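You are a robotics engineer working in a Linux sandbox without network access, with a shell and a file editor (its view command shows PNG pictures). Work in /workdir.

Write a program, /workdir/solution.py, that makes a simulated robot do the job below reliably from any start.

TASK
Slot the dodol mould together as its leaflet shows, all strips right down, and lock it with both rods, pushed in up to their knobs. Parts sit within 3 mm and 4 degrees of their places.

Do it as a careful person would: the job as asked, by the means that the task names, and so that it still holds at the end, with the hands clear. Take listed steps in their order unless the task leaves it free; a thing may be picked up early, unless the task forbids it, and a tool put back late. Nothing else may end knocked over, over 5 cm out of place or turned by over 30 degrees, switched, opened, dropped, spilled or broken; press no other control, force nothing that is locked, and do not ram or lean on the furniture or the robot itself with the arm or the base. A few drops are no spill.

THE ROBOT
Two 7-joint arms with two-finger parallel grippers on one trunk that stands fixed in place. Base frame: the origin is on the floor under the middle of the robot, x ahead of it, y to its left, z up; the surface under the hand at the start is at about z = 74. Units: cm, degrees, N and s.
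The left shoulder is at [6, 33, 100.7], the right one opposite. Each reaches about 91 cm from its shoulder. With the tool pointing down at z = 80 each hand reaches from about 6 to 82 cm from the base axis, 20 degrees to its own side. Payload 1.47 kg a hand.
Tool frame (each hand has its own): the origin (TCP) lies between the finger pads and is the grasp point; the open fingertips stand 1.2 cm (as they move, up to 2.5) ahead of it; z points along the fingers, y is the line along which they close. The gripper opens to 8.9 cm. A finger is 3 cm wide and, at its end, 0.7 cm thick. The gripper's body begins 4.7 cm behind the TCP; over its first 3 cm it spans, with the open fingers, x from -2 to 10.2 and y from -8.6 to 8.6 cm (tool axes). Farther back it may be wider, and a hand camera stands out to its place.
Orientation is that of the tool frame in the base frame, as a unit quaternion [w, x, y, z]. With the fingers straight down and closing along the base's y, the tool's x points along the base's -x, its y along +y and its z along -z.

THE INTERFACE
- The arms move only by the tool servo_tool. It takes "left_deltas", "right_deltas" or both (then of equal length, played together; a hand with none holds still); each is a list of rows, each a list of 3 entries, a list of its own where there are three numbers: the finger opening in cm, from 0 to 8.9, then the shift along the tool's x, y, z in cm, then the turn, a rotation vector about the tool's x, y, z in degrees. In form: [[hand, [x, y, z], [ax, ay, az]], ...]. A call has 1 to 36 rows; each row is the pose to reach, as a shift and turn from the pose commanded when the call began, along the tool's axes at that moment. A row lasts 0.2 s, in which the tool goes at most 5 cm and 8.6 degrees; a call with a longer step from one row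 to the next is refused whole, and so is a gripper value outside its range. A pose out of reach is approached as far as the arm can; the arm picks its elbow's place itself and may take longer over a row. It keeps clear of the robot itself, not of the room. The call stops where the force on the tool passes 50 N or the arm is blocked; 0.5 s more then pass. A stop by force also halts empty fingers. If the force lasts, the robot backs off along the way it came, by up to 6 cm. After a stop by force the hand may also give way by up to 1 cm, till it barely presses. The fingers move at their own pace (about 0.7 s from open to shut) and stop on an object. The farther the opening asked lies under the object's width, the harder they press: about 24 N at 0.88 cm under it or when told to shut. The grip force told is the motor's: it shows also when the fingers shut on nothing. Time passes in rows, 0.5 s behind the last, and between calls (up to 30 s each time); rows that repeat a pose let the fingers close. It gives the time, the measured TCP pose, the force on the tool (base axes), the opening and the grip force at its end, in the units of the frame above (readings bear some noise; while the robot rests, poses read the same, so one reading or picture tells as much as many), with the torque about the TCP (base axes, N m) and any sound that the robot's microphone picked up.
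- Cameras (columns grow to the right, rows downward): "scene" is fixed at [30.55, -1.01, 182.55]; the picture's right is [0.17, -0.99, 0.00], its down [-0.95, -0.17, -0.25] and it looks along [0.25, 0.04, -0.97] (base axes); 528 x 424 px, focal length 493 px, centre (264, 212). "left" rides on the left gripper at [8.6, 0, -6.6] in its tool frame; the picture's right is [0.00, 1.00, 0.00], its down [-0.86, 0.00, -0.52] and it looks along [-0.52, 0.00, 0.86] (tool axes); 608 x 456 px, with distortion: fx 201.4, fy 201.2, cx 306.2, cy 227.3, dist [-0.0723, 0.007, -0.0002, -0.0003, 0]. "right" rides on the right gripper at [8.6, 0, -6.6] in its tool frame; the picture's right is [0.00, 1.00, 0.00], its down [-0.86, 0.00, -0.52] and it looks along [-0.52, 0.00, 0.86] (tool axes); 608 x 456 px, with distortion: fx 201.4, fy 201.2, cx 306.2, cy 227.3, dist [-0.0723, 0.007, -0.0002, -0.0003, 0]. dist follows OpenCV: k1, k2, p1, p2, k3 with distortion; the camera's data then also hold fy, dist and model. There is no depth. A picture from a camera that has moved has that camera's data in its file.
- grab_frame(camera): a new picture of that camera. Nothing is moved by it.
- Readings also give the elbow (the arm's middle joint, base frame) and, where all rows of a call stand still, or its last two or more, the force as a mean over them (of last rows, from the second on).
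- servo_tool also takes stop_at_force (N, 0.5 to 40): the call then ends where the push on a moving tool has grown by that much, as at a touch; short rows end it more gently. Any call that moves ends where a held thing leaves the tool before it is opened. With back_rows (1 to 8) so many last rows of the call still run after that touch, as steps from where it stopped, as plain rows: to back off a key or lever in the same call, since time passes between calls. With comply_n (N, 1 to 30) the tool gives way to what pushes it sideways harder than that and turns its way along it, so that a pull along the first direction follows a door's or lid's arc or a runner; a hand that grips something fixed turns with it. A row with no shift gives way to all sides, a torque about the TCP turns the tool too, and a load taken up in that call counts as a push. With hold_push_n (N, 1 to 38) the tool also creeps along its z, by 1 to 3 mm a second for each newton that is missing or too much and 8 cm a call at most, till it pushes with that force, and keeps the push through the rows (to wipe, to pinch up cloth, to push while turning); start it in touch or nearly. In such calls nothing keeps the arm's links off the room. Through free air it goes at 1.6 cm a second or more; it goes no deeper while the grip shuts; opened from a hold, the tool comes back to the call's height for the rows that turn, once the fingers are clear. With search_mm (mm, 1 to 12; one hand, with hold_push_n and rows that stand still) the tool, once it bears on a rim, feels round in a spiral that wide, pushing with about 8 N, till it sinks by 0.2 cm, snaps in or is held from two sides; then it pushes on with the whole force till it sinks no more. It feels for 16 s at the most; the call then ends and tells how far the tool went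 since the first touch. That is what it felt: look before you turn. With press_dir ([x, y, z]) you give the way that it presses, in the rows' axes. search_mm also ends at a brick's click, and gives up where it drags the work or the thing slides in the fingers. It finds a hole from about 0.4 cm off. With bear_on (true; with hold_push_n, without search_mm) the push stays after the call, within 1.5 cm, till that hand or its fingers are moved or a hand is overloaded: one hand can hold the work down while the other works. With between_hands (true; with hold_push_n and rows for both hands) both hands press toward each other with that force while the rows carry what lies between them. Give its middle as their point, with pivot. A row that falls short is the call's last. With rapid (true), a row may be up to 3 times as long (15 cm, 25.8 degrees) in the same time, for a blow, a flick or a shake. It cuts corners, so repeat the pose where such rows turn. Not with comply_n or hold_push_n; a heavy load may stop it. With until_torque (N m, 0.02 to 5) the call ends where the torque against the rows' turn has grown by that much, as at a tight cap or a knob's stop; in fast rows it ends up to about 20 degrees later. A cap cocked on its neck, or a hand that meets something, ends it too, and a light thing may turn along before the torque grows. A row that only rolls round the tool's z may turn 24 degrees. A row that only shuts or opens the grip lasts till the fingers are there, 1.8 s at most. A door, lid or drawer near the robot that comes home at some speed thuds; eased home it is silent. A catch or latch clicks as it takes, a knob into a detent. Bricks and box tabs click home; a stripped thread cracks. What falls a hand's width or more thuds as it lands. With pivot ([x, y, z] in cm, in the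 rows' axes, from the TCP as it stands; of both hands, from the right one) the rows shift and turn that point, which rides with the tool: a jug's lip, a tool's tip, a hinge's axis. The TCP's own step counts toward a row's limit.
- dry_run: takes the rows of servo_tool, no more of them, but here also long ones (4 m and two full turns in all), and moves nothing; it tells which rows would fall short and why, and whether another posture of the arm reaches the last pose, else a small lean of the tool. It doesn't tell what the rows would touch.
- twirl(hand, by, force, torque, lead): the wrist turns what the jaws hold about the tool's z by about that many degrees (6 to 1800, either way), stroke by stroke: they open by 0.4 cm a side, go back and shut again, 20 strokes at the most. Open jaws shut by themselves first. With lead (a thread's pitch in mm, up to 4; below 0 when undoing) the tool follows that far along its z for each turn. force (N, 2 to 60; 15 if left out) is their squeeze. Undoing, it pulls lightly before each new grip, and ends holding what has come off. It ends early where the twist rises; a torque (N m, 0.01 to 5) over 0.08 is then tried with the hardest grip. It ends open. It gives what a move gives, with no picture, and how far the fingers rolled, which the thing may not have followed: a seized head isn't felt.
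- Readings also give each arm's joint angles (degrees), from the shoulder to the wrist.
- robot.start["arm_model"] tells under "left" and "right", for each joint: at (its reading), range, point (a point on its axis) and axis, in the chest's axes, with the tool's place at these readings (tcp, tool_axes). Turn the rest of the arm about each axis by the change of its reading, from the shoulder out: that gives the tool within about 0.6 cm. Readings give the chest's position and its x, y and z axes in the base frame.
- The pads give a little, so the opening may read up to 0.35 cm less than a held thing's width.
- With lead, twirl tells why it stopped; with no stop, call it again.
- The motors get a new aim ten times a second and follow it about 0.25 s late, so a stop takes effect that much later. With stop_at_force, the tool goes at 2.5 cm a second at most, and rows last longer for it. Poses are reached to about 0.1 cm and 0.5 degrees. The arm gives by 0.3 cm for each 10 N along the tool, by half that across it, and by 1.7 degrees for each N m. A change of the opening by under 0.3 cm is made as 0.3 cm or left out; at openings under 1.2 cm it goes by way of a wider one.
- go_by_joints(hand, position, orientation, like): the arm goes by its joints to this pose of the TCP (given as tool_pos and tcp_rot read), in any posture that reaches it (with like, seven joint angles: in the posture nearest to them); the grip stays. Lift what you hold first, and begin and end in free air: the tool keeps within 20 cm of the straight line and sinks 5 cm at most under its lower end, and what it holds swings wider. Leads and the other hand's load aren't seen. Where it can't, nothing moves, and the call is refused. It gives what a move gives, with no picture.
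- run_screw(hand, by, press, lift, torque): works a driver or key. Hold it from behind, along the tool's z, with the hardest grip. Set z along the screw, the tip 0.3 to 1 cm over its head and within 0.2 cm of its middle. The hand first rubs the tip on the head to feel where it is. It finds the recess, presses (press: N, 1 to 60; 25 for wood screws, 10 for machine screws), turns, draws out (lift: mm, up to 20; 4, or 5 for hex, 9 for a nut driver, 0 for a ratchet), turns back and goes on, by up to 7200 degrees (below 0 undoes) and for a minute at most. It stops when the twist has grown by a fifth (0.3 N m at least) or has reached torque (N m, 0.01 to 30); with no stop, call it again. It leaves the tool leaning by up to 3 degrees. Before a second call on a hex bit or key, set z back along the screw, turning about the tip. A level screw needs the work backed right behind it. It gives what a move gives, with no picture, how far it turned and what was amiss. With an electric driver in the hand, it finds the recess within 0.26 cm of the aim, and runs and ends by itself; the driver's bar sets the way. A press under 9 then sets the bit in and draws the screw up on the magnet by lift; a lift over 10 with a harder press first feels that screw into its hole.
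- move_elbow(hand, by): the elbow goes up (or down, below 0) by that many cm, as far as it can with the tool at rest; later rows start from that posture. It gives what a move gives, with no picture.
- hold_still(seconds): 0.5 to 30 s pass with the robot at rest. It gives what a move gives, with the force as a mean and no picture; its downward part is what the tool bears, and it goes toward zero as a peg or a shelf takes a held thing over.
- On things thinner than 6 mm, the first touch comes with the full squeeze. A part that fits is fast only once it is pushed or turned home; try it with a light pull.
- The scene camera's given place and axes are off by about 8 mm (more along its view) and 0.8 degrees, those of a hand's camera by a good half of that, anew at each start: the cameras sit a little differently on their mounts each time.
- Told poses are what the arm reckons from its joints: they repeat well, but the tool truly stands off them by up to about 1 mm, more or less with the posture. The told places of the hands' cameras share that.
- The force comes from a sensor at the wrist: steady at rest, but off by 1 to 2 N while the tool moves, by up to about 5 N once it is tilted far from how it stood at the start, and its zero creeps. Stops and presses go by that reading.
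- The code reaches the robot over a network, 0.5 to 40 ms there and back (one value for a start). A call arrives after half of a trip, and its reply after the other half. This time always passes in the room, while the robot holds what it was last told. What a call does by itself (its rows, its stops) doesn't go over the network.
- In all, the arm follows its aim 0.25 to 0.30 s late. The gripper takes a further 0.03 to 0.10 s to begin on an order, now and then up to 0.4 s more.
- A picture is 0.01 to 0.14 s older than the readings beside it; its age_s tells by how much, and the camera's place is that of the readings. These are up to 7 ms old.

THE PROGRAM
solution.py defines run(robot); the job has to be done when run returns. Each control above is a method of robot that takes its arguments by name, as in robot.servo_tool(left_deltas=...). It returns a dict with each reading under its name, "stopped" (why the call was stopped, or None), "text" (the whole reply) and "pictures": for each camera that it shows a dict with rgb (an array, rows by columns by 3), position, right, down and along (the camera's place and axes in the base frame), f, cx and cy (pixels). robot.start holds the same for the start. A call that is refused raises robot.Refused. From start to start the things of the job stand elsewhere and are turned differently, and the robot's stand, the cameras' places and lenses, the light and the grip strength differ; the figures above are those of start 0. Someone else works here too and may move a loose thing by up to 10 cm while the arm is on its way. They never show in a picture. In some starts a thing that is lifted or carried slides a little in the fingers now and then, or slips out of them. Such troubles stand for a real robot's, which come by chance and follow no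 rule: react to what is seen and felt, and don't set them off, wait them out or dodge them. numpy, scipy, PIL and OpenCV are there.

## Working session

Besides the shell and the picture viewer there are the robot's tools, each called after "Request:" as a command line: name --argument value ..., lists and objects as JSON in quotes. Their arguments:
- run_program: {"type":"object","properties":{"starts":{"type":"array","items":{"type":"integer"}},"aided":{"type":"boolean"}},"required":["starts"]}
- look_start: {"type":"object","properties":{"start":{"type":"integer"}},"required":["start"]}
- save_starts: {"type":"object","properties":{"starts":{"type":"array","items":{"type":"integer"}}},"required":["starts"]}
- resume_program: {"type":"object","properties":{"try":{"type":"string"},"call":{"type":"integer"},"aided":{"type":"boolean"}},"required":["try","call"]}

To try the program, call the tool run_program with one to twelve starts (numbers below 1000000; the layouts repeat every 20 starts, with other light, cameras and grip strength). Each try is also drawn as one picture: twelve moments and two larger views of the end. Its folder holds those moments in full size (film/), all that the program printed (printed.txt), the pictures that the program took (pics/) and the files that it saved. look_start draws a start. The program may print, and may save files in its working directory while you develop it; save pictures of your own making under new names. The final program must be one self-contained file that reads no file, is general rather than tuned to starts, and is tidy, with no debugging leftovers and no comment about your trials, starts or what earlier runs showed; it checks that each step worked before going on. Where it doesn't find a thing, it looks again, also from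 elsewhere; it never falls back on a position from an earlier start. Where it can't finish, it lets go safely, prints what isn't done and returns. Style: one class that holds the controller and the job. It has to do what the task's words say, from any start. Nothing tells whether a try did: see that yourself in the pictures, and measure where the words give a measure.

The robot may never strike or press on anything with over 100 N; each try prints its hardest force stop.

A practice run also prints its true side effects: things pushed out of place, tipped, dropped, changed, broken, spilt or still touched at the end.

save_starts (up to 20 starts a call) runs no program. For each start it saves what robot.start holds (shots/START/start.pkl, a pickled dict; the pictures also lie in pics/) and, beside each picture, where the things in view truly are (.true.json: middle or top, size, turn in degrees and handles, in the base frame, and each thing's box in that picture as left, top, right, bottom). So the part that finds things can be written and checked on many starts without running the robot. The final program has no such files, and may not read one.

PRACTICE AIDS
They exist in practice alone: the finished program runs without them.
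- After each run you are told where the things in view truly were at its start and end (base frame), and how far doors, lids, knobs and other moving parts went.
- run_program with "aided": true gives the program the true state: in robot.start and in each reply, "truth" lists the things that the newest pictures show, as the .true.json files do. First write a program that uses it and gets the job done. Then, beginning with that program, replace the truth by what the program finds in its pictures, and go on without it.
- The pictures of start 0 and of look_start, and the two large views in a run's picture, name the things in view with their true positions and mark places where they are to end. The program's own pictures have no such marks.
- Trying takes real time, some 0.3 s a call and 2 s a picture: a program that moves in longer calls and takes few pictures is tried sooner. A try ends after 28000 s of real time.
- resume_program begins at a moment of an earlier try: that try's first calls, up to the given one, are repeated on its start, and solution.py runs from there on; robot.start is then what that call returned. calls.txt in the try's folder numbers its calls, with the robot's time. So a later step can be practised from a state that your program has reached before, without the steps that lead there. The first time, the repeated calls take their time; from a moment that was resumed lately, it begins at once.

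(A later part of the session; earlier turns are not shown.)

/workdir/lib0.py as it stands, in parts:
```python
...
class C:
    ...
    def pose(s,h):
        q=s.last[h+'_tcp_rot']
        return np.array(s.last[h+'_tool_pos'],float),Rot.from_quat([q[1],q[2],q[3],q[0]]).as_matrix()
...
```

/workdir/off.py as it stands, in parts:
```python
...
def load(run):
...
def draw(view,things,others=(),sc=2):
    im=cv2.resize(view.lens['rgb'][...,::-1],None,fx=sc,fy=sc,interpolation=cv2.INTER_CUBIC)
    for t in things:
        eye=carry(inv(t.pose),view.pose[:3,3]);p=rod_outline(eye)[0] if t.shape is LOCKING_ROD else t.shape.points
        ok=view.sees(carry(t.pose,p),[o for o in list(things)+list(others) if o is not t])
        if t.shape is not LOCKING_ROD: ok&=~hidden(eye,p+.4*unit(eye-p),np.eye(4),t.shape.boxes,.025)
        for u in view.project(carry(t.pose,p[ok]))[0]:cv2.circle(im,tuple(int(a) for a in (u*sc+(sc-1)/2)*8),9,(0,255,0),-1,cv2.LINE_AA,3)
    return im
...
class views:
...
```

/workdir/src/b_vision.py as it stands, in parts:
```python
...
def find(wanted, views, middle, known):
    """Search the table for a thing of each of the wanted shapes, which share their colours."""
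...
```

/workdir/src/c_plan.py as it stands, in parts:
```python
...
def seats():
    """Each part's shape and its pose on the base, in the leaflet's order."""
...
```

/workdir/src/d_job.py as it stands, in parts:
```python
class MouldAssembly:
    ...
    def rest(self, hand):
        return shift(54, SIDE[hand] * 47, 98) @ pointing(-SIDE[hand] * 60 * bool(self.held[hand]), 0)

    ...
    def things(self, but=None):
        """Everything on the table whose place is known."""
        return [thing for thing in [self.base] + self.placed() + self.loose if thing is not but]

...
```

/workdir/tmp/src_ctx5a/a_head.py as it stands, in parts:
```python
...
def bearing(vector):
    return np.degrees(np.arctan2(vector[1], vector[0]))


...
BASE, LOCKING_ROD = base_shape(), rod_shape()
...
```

```bash
cd /workdir; cat t15.py; cat show.py; ls runs/025_start47/film
```

```text
from off import *
V=views(sys.argv[1]);ims=[]
for i in map(int,sys.argv[2:]):
    v=V[i];print(i,v.hand,'tool',v.hands[0][0][:3,3],v.hands[0][0][:3,2],'t',v.d['time'])
    ims.append(draw(v,v.held+v.things,sc=1))
while len(ims)%2: ims.append(ims[0]*0)
cv2.imwrite('tmp/a.png',np.vstack([np.hstack(ims[i:i+2]) for i in range(0,len(ims),2)]))
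import sys,cv2,numpy as np
# show.py out cols scale x0,y0,x1,y1 files...
out,cols,sc,crop=sys.argv[1],int(sys.argv[2]),float(sys.argv[3]),sys.argv[4]
ims=[]
for f in sys.argv[5:]:
    im=cv2.imread(f)
    if crop!='-':
        x0,y0,x1,y1=map(int,crop.split(',')); im=im[y0:y1,x0:x1]
    im=cv2.resize(im,None,fx=sc,fy=sc,interpolation=cv2.INTER_CUBIC if sc>1 else cv2.INTER_AREA)
    cv2.putText(im,f.split('/')[-1][:-4],(3,14),0,0.5,(0,255,0),1)
    ims.append(im)
H=max(i.shape[0] for i in ims);W=max(i.shape[1] for i in ims)
ims=[cv2.copyMakeBorder(i,0,H-i.shape[0],0,W-i.shape[1],0) for i in ims]
while len(ims)%cols: ims.append(ims[0]*0)
cv2.imwrite(out,np.vstack([np.hstack(ims[i:i+cols]) for i in range(0,len(ims),cols)]))
00_0s.png
01_30s.png
02_55s.png
03_89s.png
04_147s.png
05_220s.png
06_280s.png
07_352s.png
08_472s.png
09_596s.png
10_750s.png
11_925s.png
```

```bash
cd /workdir; cat > sv.py <<'EOF'
# sv.py RUN:TIME ... -> two best survey views (before TIME) of each, with overlays
from off import *
ims=[]
for a in sys.argv[1:]:
    run,t,*rest=a.split(':');V=views(run);idx=[i for i,v in enumerate(V.L) if v['time']<=float(t)+.1]
    for k in map(int,(rest[0] if rest else '0,4').split(',')):
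        i=idx[-8:][k];v=V[i];th=V[min(idx[-1]+1,len(V)-1)].things;print(run,i,v.hand);ims.append(draw(v,th,sc=1))
while len(ims)%2: ims.append(ims[0]*0)
cv2.imwrite('tmp/a.png',np.vstack([np.hstack(ims[i:i+2]) for i in range(0,len(ims),2)]))
EOF
python3 sv.py 025_start47:185.8 025_start44:212.9 025_start40:632 025_start43:487.4:4,5; for r in 47:185.8 44:212.9 40:632.0 40:1238.5 43:487.4 43:554.3 43:801.1; do echo $r; grep "^ *${r#*:}   survey" runs/025_start${r%:*}/log.txt | grep -E "wall|long div|base" | cut -c1-120; done
```

```text
025_start47 17 left
025_start47 21 right
025_start44 25 left
025_start44 29 right
025_start40 75 left
025_start40 79 right
025_start43 74 right
025_start43 75 right
47:185.8
185.8   survey base [52.35  7.56 74.  ] yaw 4.4 tilt 0 share 0.00 
185.8   survey long wall [53.71 18.65 78.1 ] yaw 132.2 tilt 94 share 0.64 
185.8   survey long wall [52.23 43.59 76.88] yaw 4.3 tilt 0 share 0.70 
185.8   survey short wall [ 51.63 -27.58  77.01] yaw -0.9 tilt 0 share 0.68 
185.8   survey short wall [ 51.79 -18.39  76.95] yaw 179.1 tilt 0 share 0.60 
185.8   survey long divider [52.88 35.09 76.87] yaw 4.3 tilt 1 share 0.66 
185.8   survey long divider [51.88 48.08 76.89] yaw 4.3 tilt 0 share 0.70 
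44:212.9
212.9   survey base [65.25 -1.48 74.  ] yaw 0.5 tilt 0 share 0.00 
212.9   survey long wall [72.27 -1.41 77.5 ] yaw 90.5 tilt 0 share 0.00 BAD [-0.03 -0.01 -2.4 ] tilt 0
212.9   survey long wall [59.45 -1.48 78.08] yaw 90.8 tilt 89 share 0.57 
212.9   survey short wall [ 58.57 -47.49  75.7 ] yaw 5.2 tilt 0 share 0.70 
212.9   survey short wall [ 55.24 -17.64  74.5 ] yaw 0.1 tilt 90 share 0.56 
212.9   survey long divider [64.32 38.05 76.94] yaw -0.8 tilt 0 share 0.69 
212.9   survey long divider [64.17 25.02 76.92] yaw -0.7 tilt 0 share 0.65 
40:632.0
632.0   survey base [55.39  7.89 74.  ] yaw -5.6 tilt 0 share 0.00 
632.0   survey long wall [62.37  7.2  77.5 ] yaw 84.4 tilt 0 share 0.00 
632.0   survey long wall [48.4   8.58 77.5 ] yaw 84.4 tilt 0 share 0.00 
632.0   survey short wall [ 54.15 -17.48  76.98] yaw 6.4 tilt 0 share 0.59 BAD [0.05 0.22 0.08] tilt 0
632.0   survey short wall [ 55.19 -26.59  76.95] yaw 6.4 tilt 0 share 0.57 BAD [0.09 0.21 0.05] tilt 0
632.0   survey long divider [54.47 15.23 77.56] yaw 103.0 tilt 92 share 0.65 
632.0   survey long divider [53.81 35.36 76.98] yaw 178.1 tilt 0 share 0.65 
40:1238.5
1238.5   survey base [55.36  8.02 74.  ] yaw -5.8 tilt 0 share 0.00 BAD [-0.04  0.22  0.  ] tilt 0
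1238.5   survey long wall [62.35  7.32 77.5 ] yaw 84.2 tilt 0 share 0.00 BAD [ 0.05 -0.08 -5.7 ] tilt 0
1238.5   survey long wall [48.38  8.72 77.5 ] yaw 84.2 tilt 0 share 0.00 
1238.5   survey long divider [57.61  7.79 77.5 ] yaw 84.2 tilt 0 share 0.00 BAD [ 0.01 -0.01 -5.8 ] tilt 0
1238.5   survey short wall [ 55.2  -26.52  76.89] yaw 6.4 tilt 0 share 0.74 BAD [ 0.1   0.28 -0.01] tilt 0
1238.5   survey short wall [ 54.21 -17.7   77.03] yaw 6.5 tilt 14 share 0.62 BAD [0.11 0.   0.13] tilt 0
1238.5   survey long divider [68.79 -3.83 74.25] yaw 87.9 tilt 90 share 0.64 BAD [-0.01  0.27  0.05] tilt 90
43:487.4
487.4   survey base [56.81 -7.37 74.  ] yaw -5.8 tilt 0 share 0.00 
487.4   survey long wall [63.8  -8.08 77.5 ] yaw 84.2 tilt 0 share 0.00 
487.4   survey long wall [49.83 -6.67 77.5 ] yaw 84.2 tilt 0 share 0.00 
487.4   survey long divider [59.06 -7.6  77.5 ] yaw 84.2 tilt 0 share 0.00 BAD [ 0.06  0.   -2.1 ] tilt 0
487.4   survey long divider [54.57 -7.15 77.5 ] yaw 84.2 tilt 0 share 0.00 
487.4   survey short wall [57.74  1.85 77.5 ] yaw -5.8 tilt 0 share 0.00 
487.4   survey short wall [ 54.04 -24.56  76.76] yaw 5.0 tilt 90 share 0.53 
43:554.3
554.3   survey base [56.81 -7.39 74.  ] yaw -5.8 tilt 0 share 0.00 
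554.3   survey long wall [63.79 -8.09 77.5 ] yaw 84.2 tilt 0 share 0.00 
554.3   survey long wall [49.82 -6.68 77.5 ] yaw 84.2 tilt 0 share 0.00 
554.3   survey long divider [59.05 -7.61 77.5 ] yaw 84.2 tilt 0 share 0.00 BAD [ 0.05 -0.01 -2.1 ] tilt 0
554.3   survey long divider [54.56 -7.16 77.5 ] yaw 84.2 tilt 0 share 0.00 
554.3   survey short wall [57.74  1.84 77.5 ] yaw -5.8 tilt 0 share 0.00 BAD [ 0.04  0.04 -3.8 ] tilt 1
554.3   survey short wall [ 54.01 -23.8   76.67] yaw 4.1 tilt 81 share 0.61 
43:801.1
801.1   survey base [56.79 -7.41 74.  ] yaw -5.7 tilt 0 share 0.00 
801.1   survey long wall [63.78 -8.11 77.5 ] yaw 84.3 tilt 0 share 0.00 
801.1   survey long wall [49.81 -6.71 77.5 ] yaw 84.3 tilt 0 share 0.00 
801.1   survey long divider [59.04 -7.63 77.5 ] yaw 84.3 tilt 0 share 0.00 BAD [ 0.04 -0.03 -2.1 ] tilt 0
801.1   survey long divider [54.55 -7.18 77.5 ] yaw 84.3 tilt 0 share 0.00 BAD [ 0.05  0.02 -2.3 ] tilt 0
801.1   survey short wall [57.72  1.82 77.5 ] yaw -5.7 tilt 0 share 0.00 BAD [ 0.02  0.02 -3.8 ] tilt 1
801.1   survey short wall [ 54.13 -22.79  75.62] yaw 175.0 tilt 42 share 0.61 
```

View /workdir/tmp/a.png

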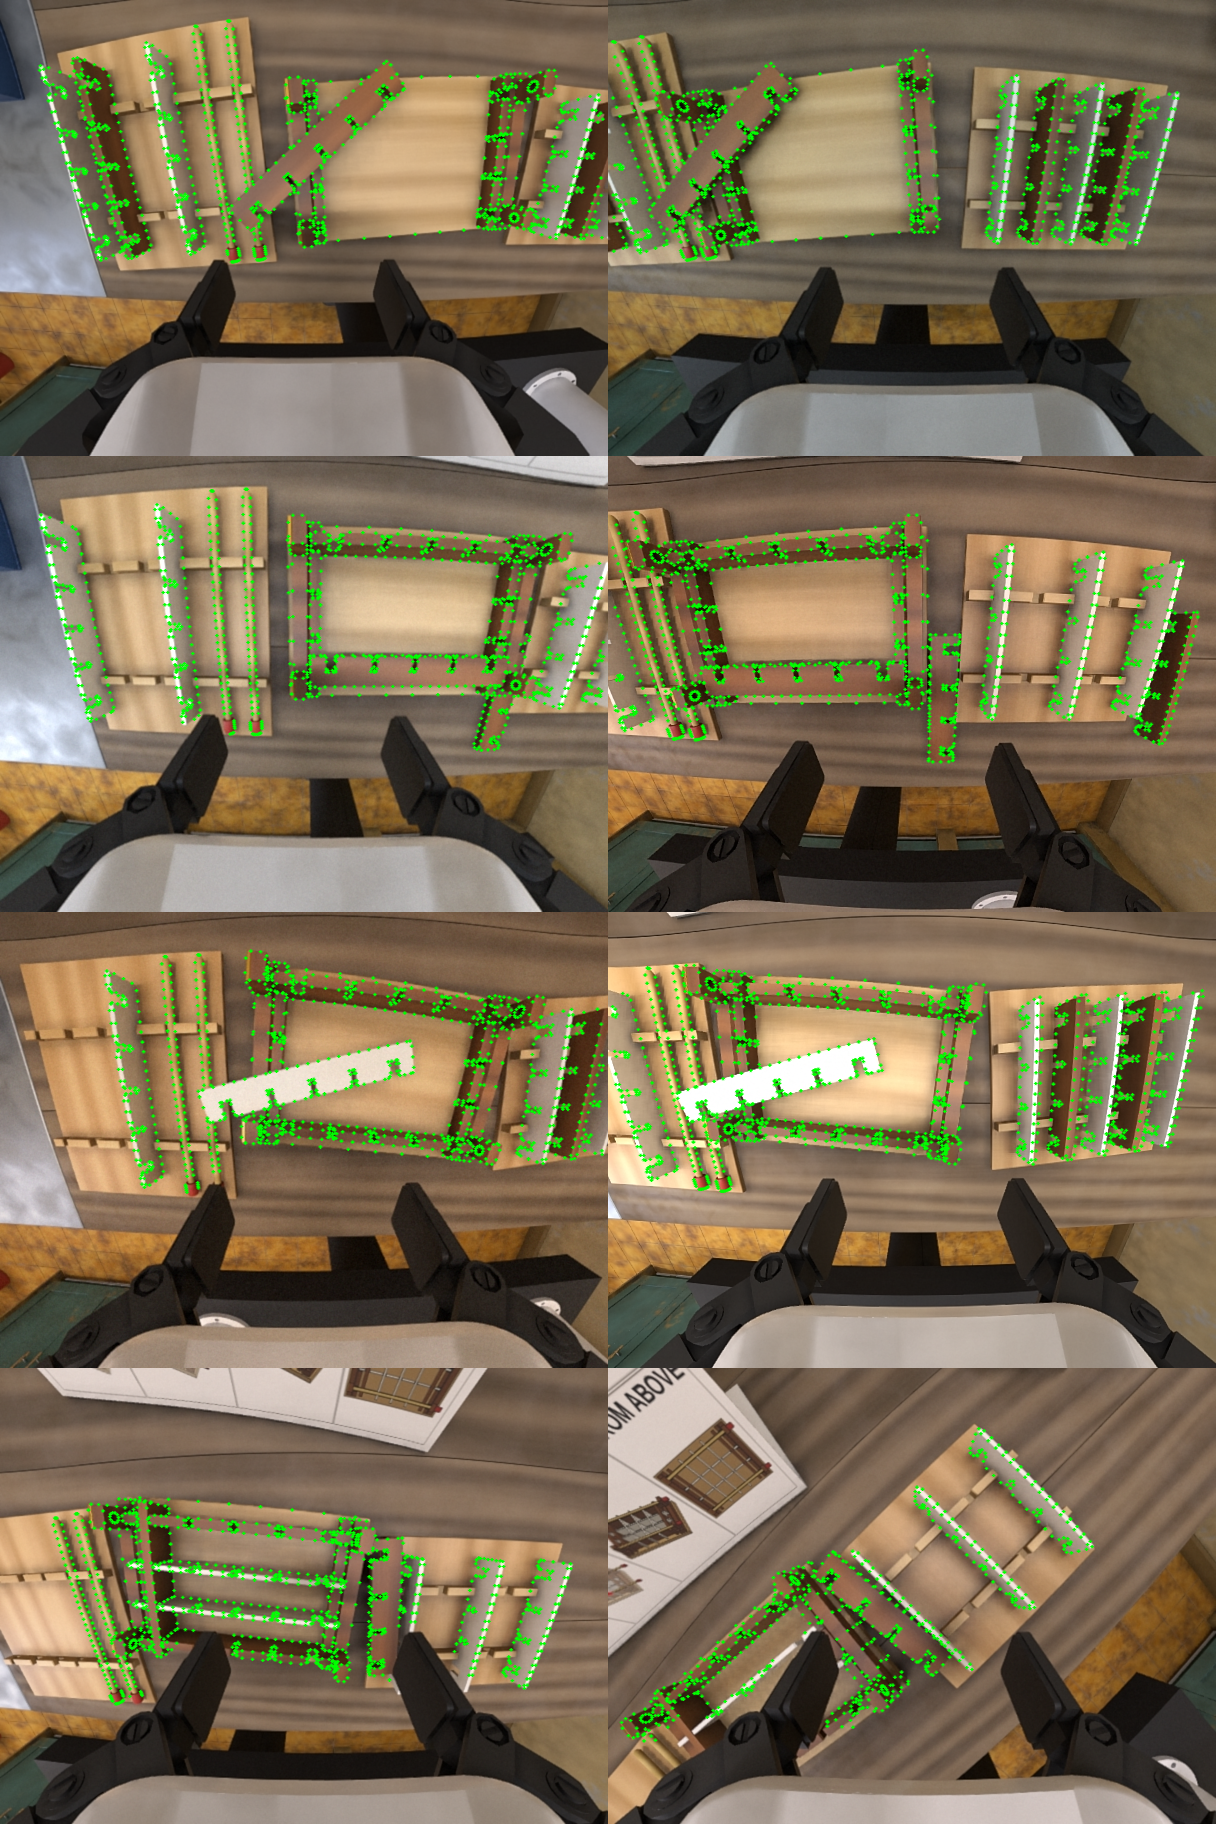

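```bash
cd /workdir; python3 - <<'EOF'
import json,glob
import numpy as np
for L in range(20):
    T={}
    for f in glob.glob(f'shots/{L}/pics/*.true.json'):
        d=json.load(open(f));d=d['things'] if isinstance(d,dict) else d
        for t in d:T[t['name']]=t
    b=np.array(T['mould base']['centre'])
    if L==0: print(T.get('mould leaflet'),T.get('stirrer pan'),T.get('blue syrup pan'),T.get('mould strip board'),sep='\n')
    print(L,*['%s %s %s;'%(n.split()[-2][:5]+n.split()[-1][:4],(np.array(T[n]['centre'])-b)[:2].round(0),T[n]['yaw']) for n in ('mould leaflet','stirrer pan','blue syrup pan','mould strip board','mould rod board') if n in T])
EOF
cat > t31.py <<'EOF'
# t31.py RUN TIME colour: redo a survey's search
from off import *
import off
V=views(sys.argv[1]);idx=[i for i,v in enumerate(V.L) if v['time']<=float(sys.argv[2])+.1];vs=[V[i] for i in idx[-8:]]
th=V[idx[-1]+1].things if idx[-1]+1<len(V) else V[idx[-1]].things;B=th[0].pose
known=[t for t in th if t.shape is BASE or any(s.shape is t.shape and np.abs(B@s.seat-t.pose).max()<.01 for s in seats())]
wanted=[s.shape for s in seats() if s.shape.colour==sys.argv[3] and not any(np.abs(B@s.seat-t.pose).max()<.01 for t in known)]
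def dbg(tries):
    for k in range(0,len(tries),4 if sys.argv[3]!='yellow' else 1):
        t=max(tries[k:k+(4 if sys.argv[3]!='yellow' else 1)],key=lambda t:t.share);print(t.shape.name,t.pose[:3,3],'%.0f'%bearing(t.pose[:,0]),'tilt %.0f'%np.degrees(np.arccos(t.pose[2,2])),t.count,'%.2f %.2f %.0f'%(t.share,t.coloured,t.merit),t.sure)
off.DEBUG=dbg;F=find(wanted,vs,V[8].things[0].pose[:3,3],known);print([(f.shape.name,f.pose[:3,3].round(1)) for f in F])
ims=[draw(vs[k],known+F,sc=1) for k in map(int,sys.argv[4:] or (0,4))];cv2.imwrite('tmp/a.png',np.hstack(ims))
EOF
python3 t31.py 025_start44 592.5 brown; cp tmp/a.png tmp/b.png;  python3 t31.py 025_start43 623.3 brown 4 5; python3 -c "
import cv2,numpy as np;cv2.imwrite('tmp/a.png',np.vstack([cv2.imread('tmp/b.png'),cv2.imread('tmp/a.png')]))"
```

```text
None
None
None
{'name': 'mould strip board', 'centre': [54.6, -22.2, 75.1], 'size': [25.0, 22.0, 2.2], 'yaw': -84.0, 'tilt': 0, 'foot_top_z': [74.0, 76.2], 'box': [53, 169, 185, 263]}
0 stripboar [ -1. -30.] -84.0; rodboar [-2. 30.] -92.0;
1 stripboar [ -5. -29.] -90.0; rodboar [-3. 30.] -86.0;
2 stripboar [ -2. -30.] -90.0; rodboar [-1. 30.] -91.0;
3 stripboar [ -5. -29.] -90.0; rodboar [-5. 30.] -88.0;
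4 stripboar [ -2. -31.] -91.0; rodboar [-1. 29.] -91.0;
5 stripboar [ -2. -31.] -90.0; rodboar [-4. 30.] -87.0;
6 stirrpan [ 16. -59.] -90.0; stripboar [ -4. -30.] -98.0; rodboar [-5. 29.] -93.0;
7 stripboar [ -1. -31.] -91.0; rodboar [ 0. 30.] -86.0;
8 stripboar [ -1. -31.] -90.0; rodboar [ 1. 30.] -86.0;
9 stripboar [ -0. -30.] -92.0; rodboar [ 1. 30.] -91.0;
10 stripboar [ -6. -30.] -93.0; rodboar [-3. 31.] -87.0;
11 mouldleaf [33. -1.] -74.0; stripboar [ -2. -31.] -79.0; rodboar [-5. 29.] -89.0;
12 stripboar [ -2. -30.] -91.0; rodboar [-6. 30.] -90.0;
13 stripboar [ -2. -31.] -92.0; rodboar [-6. 31.] -92.0;
14 stripboar [ -1. -30.] -88.0; rodboar [-1. 32.] -90.0;
15 stripboar [ -6. -30.] -93.0; rodboar [-5. 29.] -90.0;
16 stripboar [  1. -31.] -85.0; rodboar [-3. 29.] -89.0;
17 stripboar [ -1. -30.] -89.0;
18 stripboar [ -3. -29.] -87.0;
19 stripboar [ -4. -29.] -90.0; rodboar [-3. 30.] -90.0;
long wall [ 60.85 -47.26  75.79] 5 tilt 180 429 0.48 0.70 9 True
long wall [ 52.94 -17.8   74.45] 1 tilt 89 533 0.38 0.65 5 True
long wall [ 52.04 -48.33  76.51] 9 tilt 170 383 0.25 0.62 1 False
long wall [ 43.85 -40.63  78.35] 93 tilt 85 415 0.28 0.61 2 False
short wall [ 58.6  -47.46  75.79] 5 tilt 0 355 0.66 0.94 29 True
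short wall [ 56.41 -15.12  75.97] 2 tilt 9 243 0.36 0.64 2 False
short wall [37.96 37.34 75.8 ] 33 tilt 91 168 0.26 0.64 1 False
short wall [ 52.97 -11.56  78.12] 73 tilt 87 261 0.26 0.85 3 False
[('short wall', array([ 58.6, -47.5,  75.8])), ('long wall', array([ 52.9, -17.8,  74.5]))]
short wall [ 54.22 -23.11  75.59] 175 tilt 2 339 0.35 0.78 6 False
short wall [ 55.4  -20.04  77.41] 174 tilt 2 149 0.41 0.96 8 True
[('short wall', array([ 55.4, -20. ,  77.4]))]
```

View /workdir/tmp/a.png

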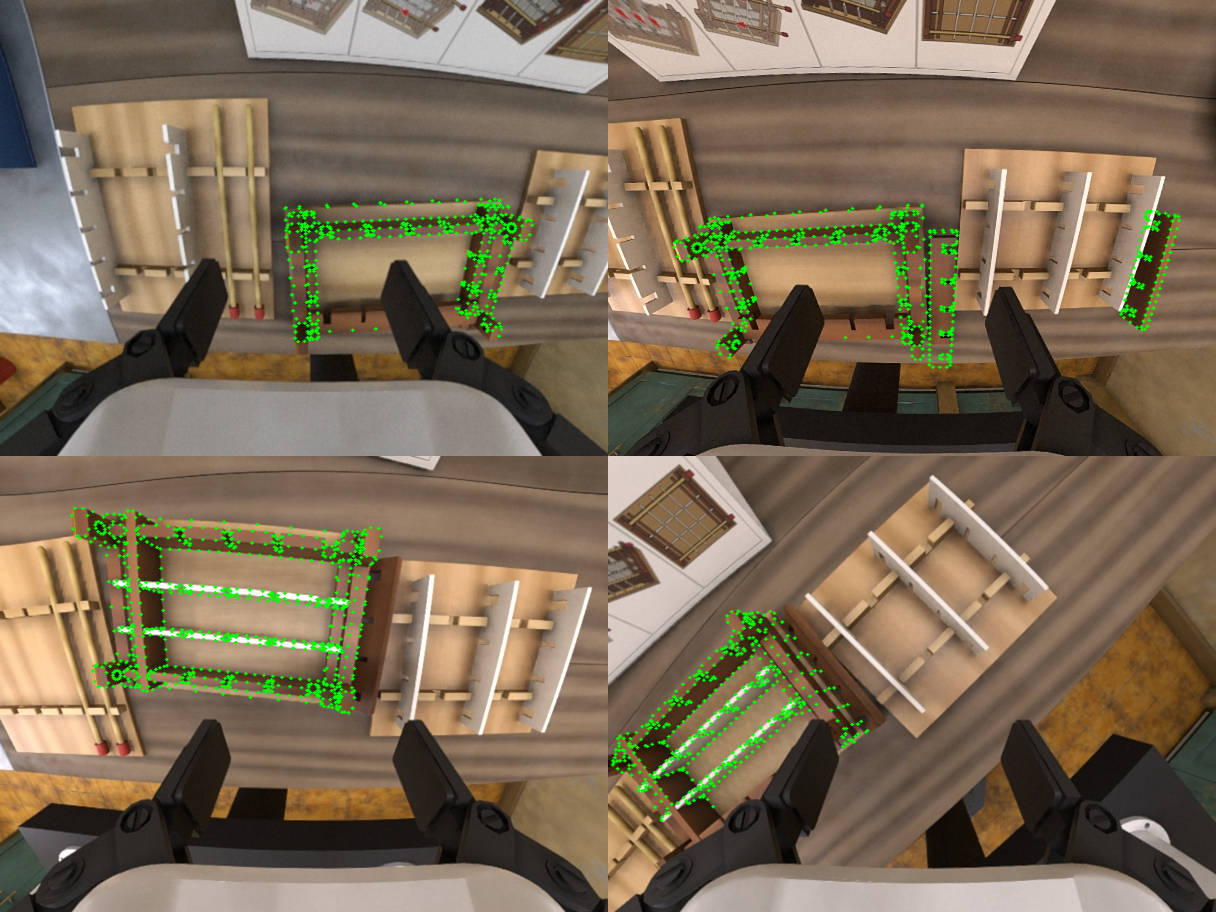

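```bash
cd /workdir; python3 - <<'EOF'
import pickle,glob,numpy as np
seen=set()
for d in sorted(glob.glob('runs/01[89]*')+glob.glob('runs/02[245]*')):
    L=int(d.split('start')[1])%20
    if L in seen: continue
    try:V=pickle.load(open(d+'/views.pkl','rb'))
    except Exception: continue
    T={}
    for v in V:
        for t in v['truth'] or []: T.setdefault(t['name'],t)
    if 'mould leaflet' in T:
        seen.add(L);t=T['mould leaflet'];b=np.array(T['mould base']['centre'])
        print(L,b[:2],(np.array(t['centre'])-b)[:2].round(1),t['centre'][2],t['size'],t['yaw'],t['tilt'],t.get('foot_top_z'))
print({k:(v['size']) for k,v in T.items()})
EOF
```

```text
0 [55.4  7.8] [28.7 -0.8] 87.3 [42.0, 19.3, 26.5] -87.0 0 [74.0, 100.5]
1 [66.9  2.2] [30.9 -0.4] 87.3 [42.0, 19.3, 26.5] -102.0 0 [74.0, 100.5]
10 [67.2  3.2] [26.5 -0.8] 87.3 [42.0, 19.3, 26.5] -93.0 0 [74.0, 100.5]
11 [49.2  8.8] [33. -1.] 87.3 [42.0, 19.3, 26.5] -74.0 0 [74.0, 100.5]
13 [70.4 -2. ] [32.4  2.7] 87.3 [42.0, 19.3, 26.5] -108.0 0 [74.0, 100.5]
17 [68.7  8.1] [33.3  3. ] 87.3 [42.0, 19.3, 26.5] -82.0 0 [74.0, 100.5]
2 [59.3  3. ] [28.9  2.7] 87.3 [42.0, 19.3, 26.5] -99.0 0 [74.0, 100.5]
3 [56.8 -7.3] [28.5 -2.1] 87.3 [42.0, 19.3, 26.5] -100.0 0 [74.0, 100.5]
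5 [60.4 13.5] [30.6  1.5] 87.3 [42.0, 19.3, 26.5] -95.0 0 [74.0, 100.5]
6 [61.9  2.8] [27.2 -2.8] 87.3 [42.0, 19.3, 26.5] -95.0 0 [74.0, 100.5]
7 [52.3  7.7] [31.2  1.2] 87.3 [42.0, 19.3, 26.5] -90.0 0 [74.0, 100.5]
9 [57.7  7.6] [32.1  1.5] 87.3 [42.0, 19.3, 26.5] -98.0 0 [74.0, 100.5]
4 [65.2 -1.4] [27.  -2.9] 87.3 [42.0, 19.3, 26.5] -92.0 0 [74.0, 100.5]
8 [68.5 -1.9] [28.7 -0.7] 87.3 [42.0, 19.3, 26.5] -92.0 0 [74.0, 100.5]
12 [56.2 12.9] [29.6  1.8] 87.3 [42.0, 19.3, 26.5] -97.0 0 [74.0, 100.5]
14 [64.6  7.2] [29.7  0.1] 87.3 [42.0, 19.3, 26.5] -92.0 0 [74.0, 100.5]
15 [56.9 -1.8] [27.  -2.8] 87.3 [42.0, 19.3, 26.5] -89.0 0 [74.0, 100.5]
16 [59.1  3.4] [29.2 -3.1] 87.3 [42.0, 19.3, 26.5] -75.0 0 [74.0, 100.5]
18 [58.8  7.7] [34.   2.7] 87.3 [42.0, 19.3, 26.5] -81.0 0 [74.0, 100.5]
19 [59.8 12.8] [30.9 -0.6] 87.3 [42.0, 19.3, 26.5] -101.0 0 [74.0, 100.5]
{'mould base': [28.0, 19.0, 6.9], 'long divider': [23.1, 0.5, 3.4], 'long mould wall': [23.1, 1.0, 3.4], 'short divider': [17.4, 0.5, 3.4], 'short mould wall': [17.4, 1.0, 3.4], 'locking rod': [28.1, 1.5, 1.5], 'stirrer pan': [20.7, 26.9, 7.2], 'mould rod board': [25.0, 30.0, 2.2], 'mould strip board': [25.0, 22.0, 2.2], 'gear arm': [20.6, 4.4, 9.2], 'mould leaflet': [42.0, 19.3, 26.5], 'blue syrup pan': [24.0, 19.0, 7.5]}
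```

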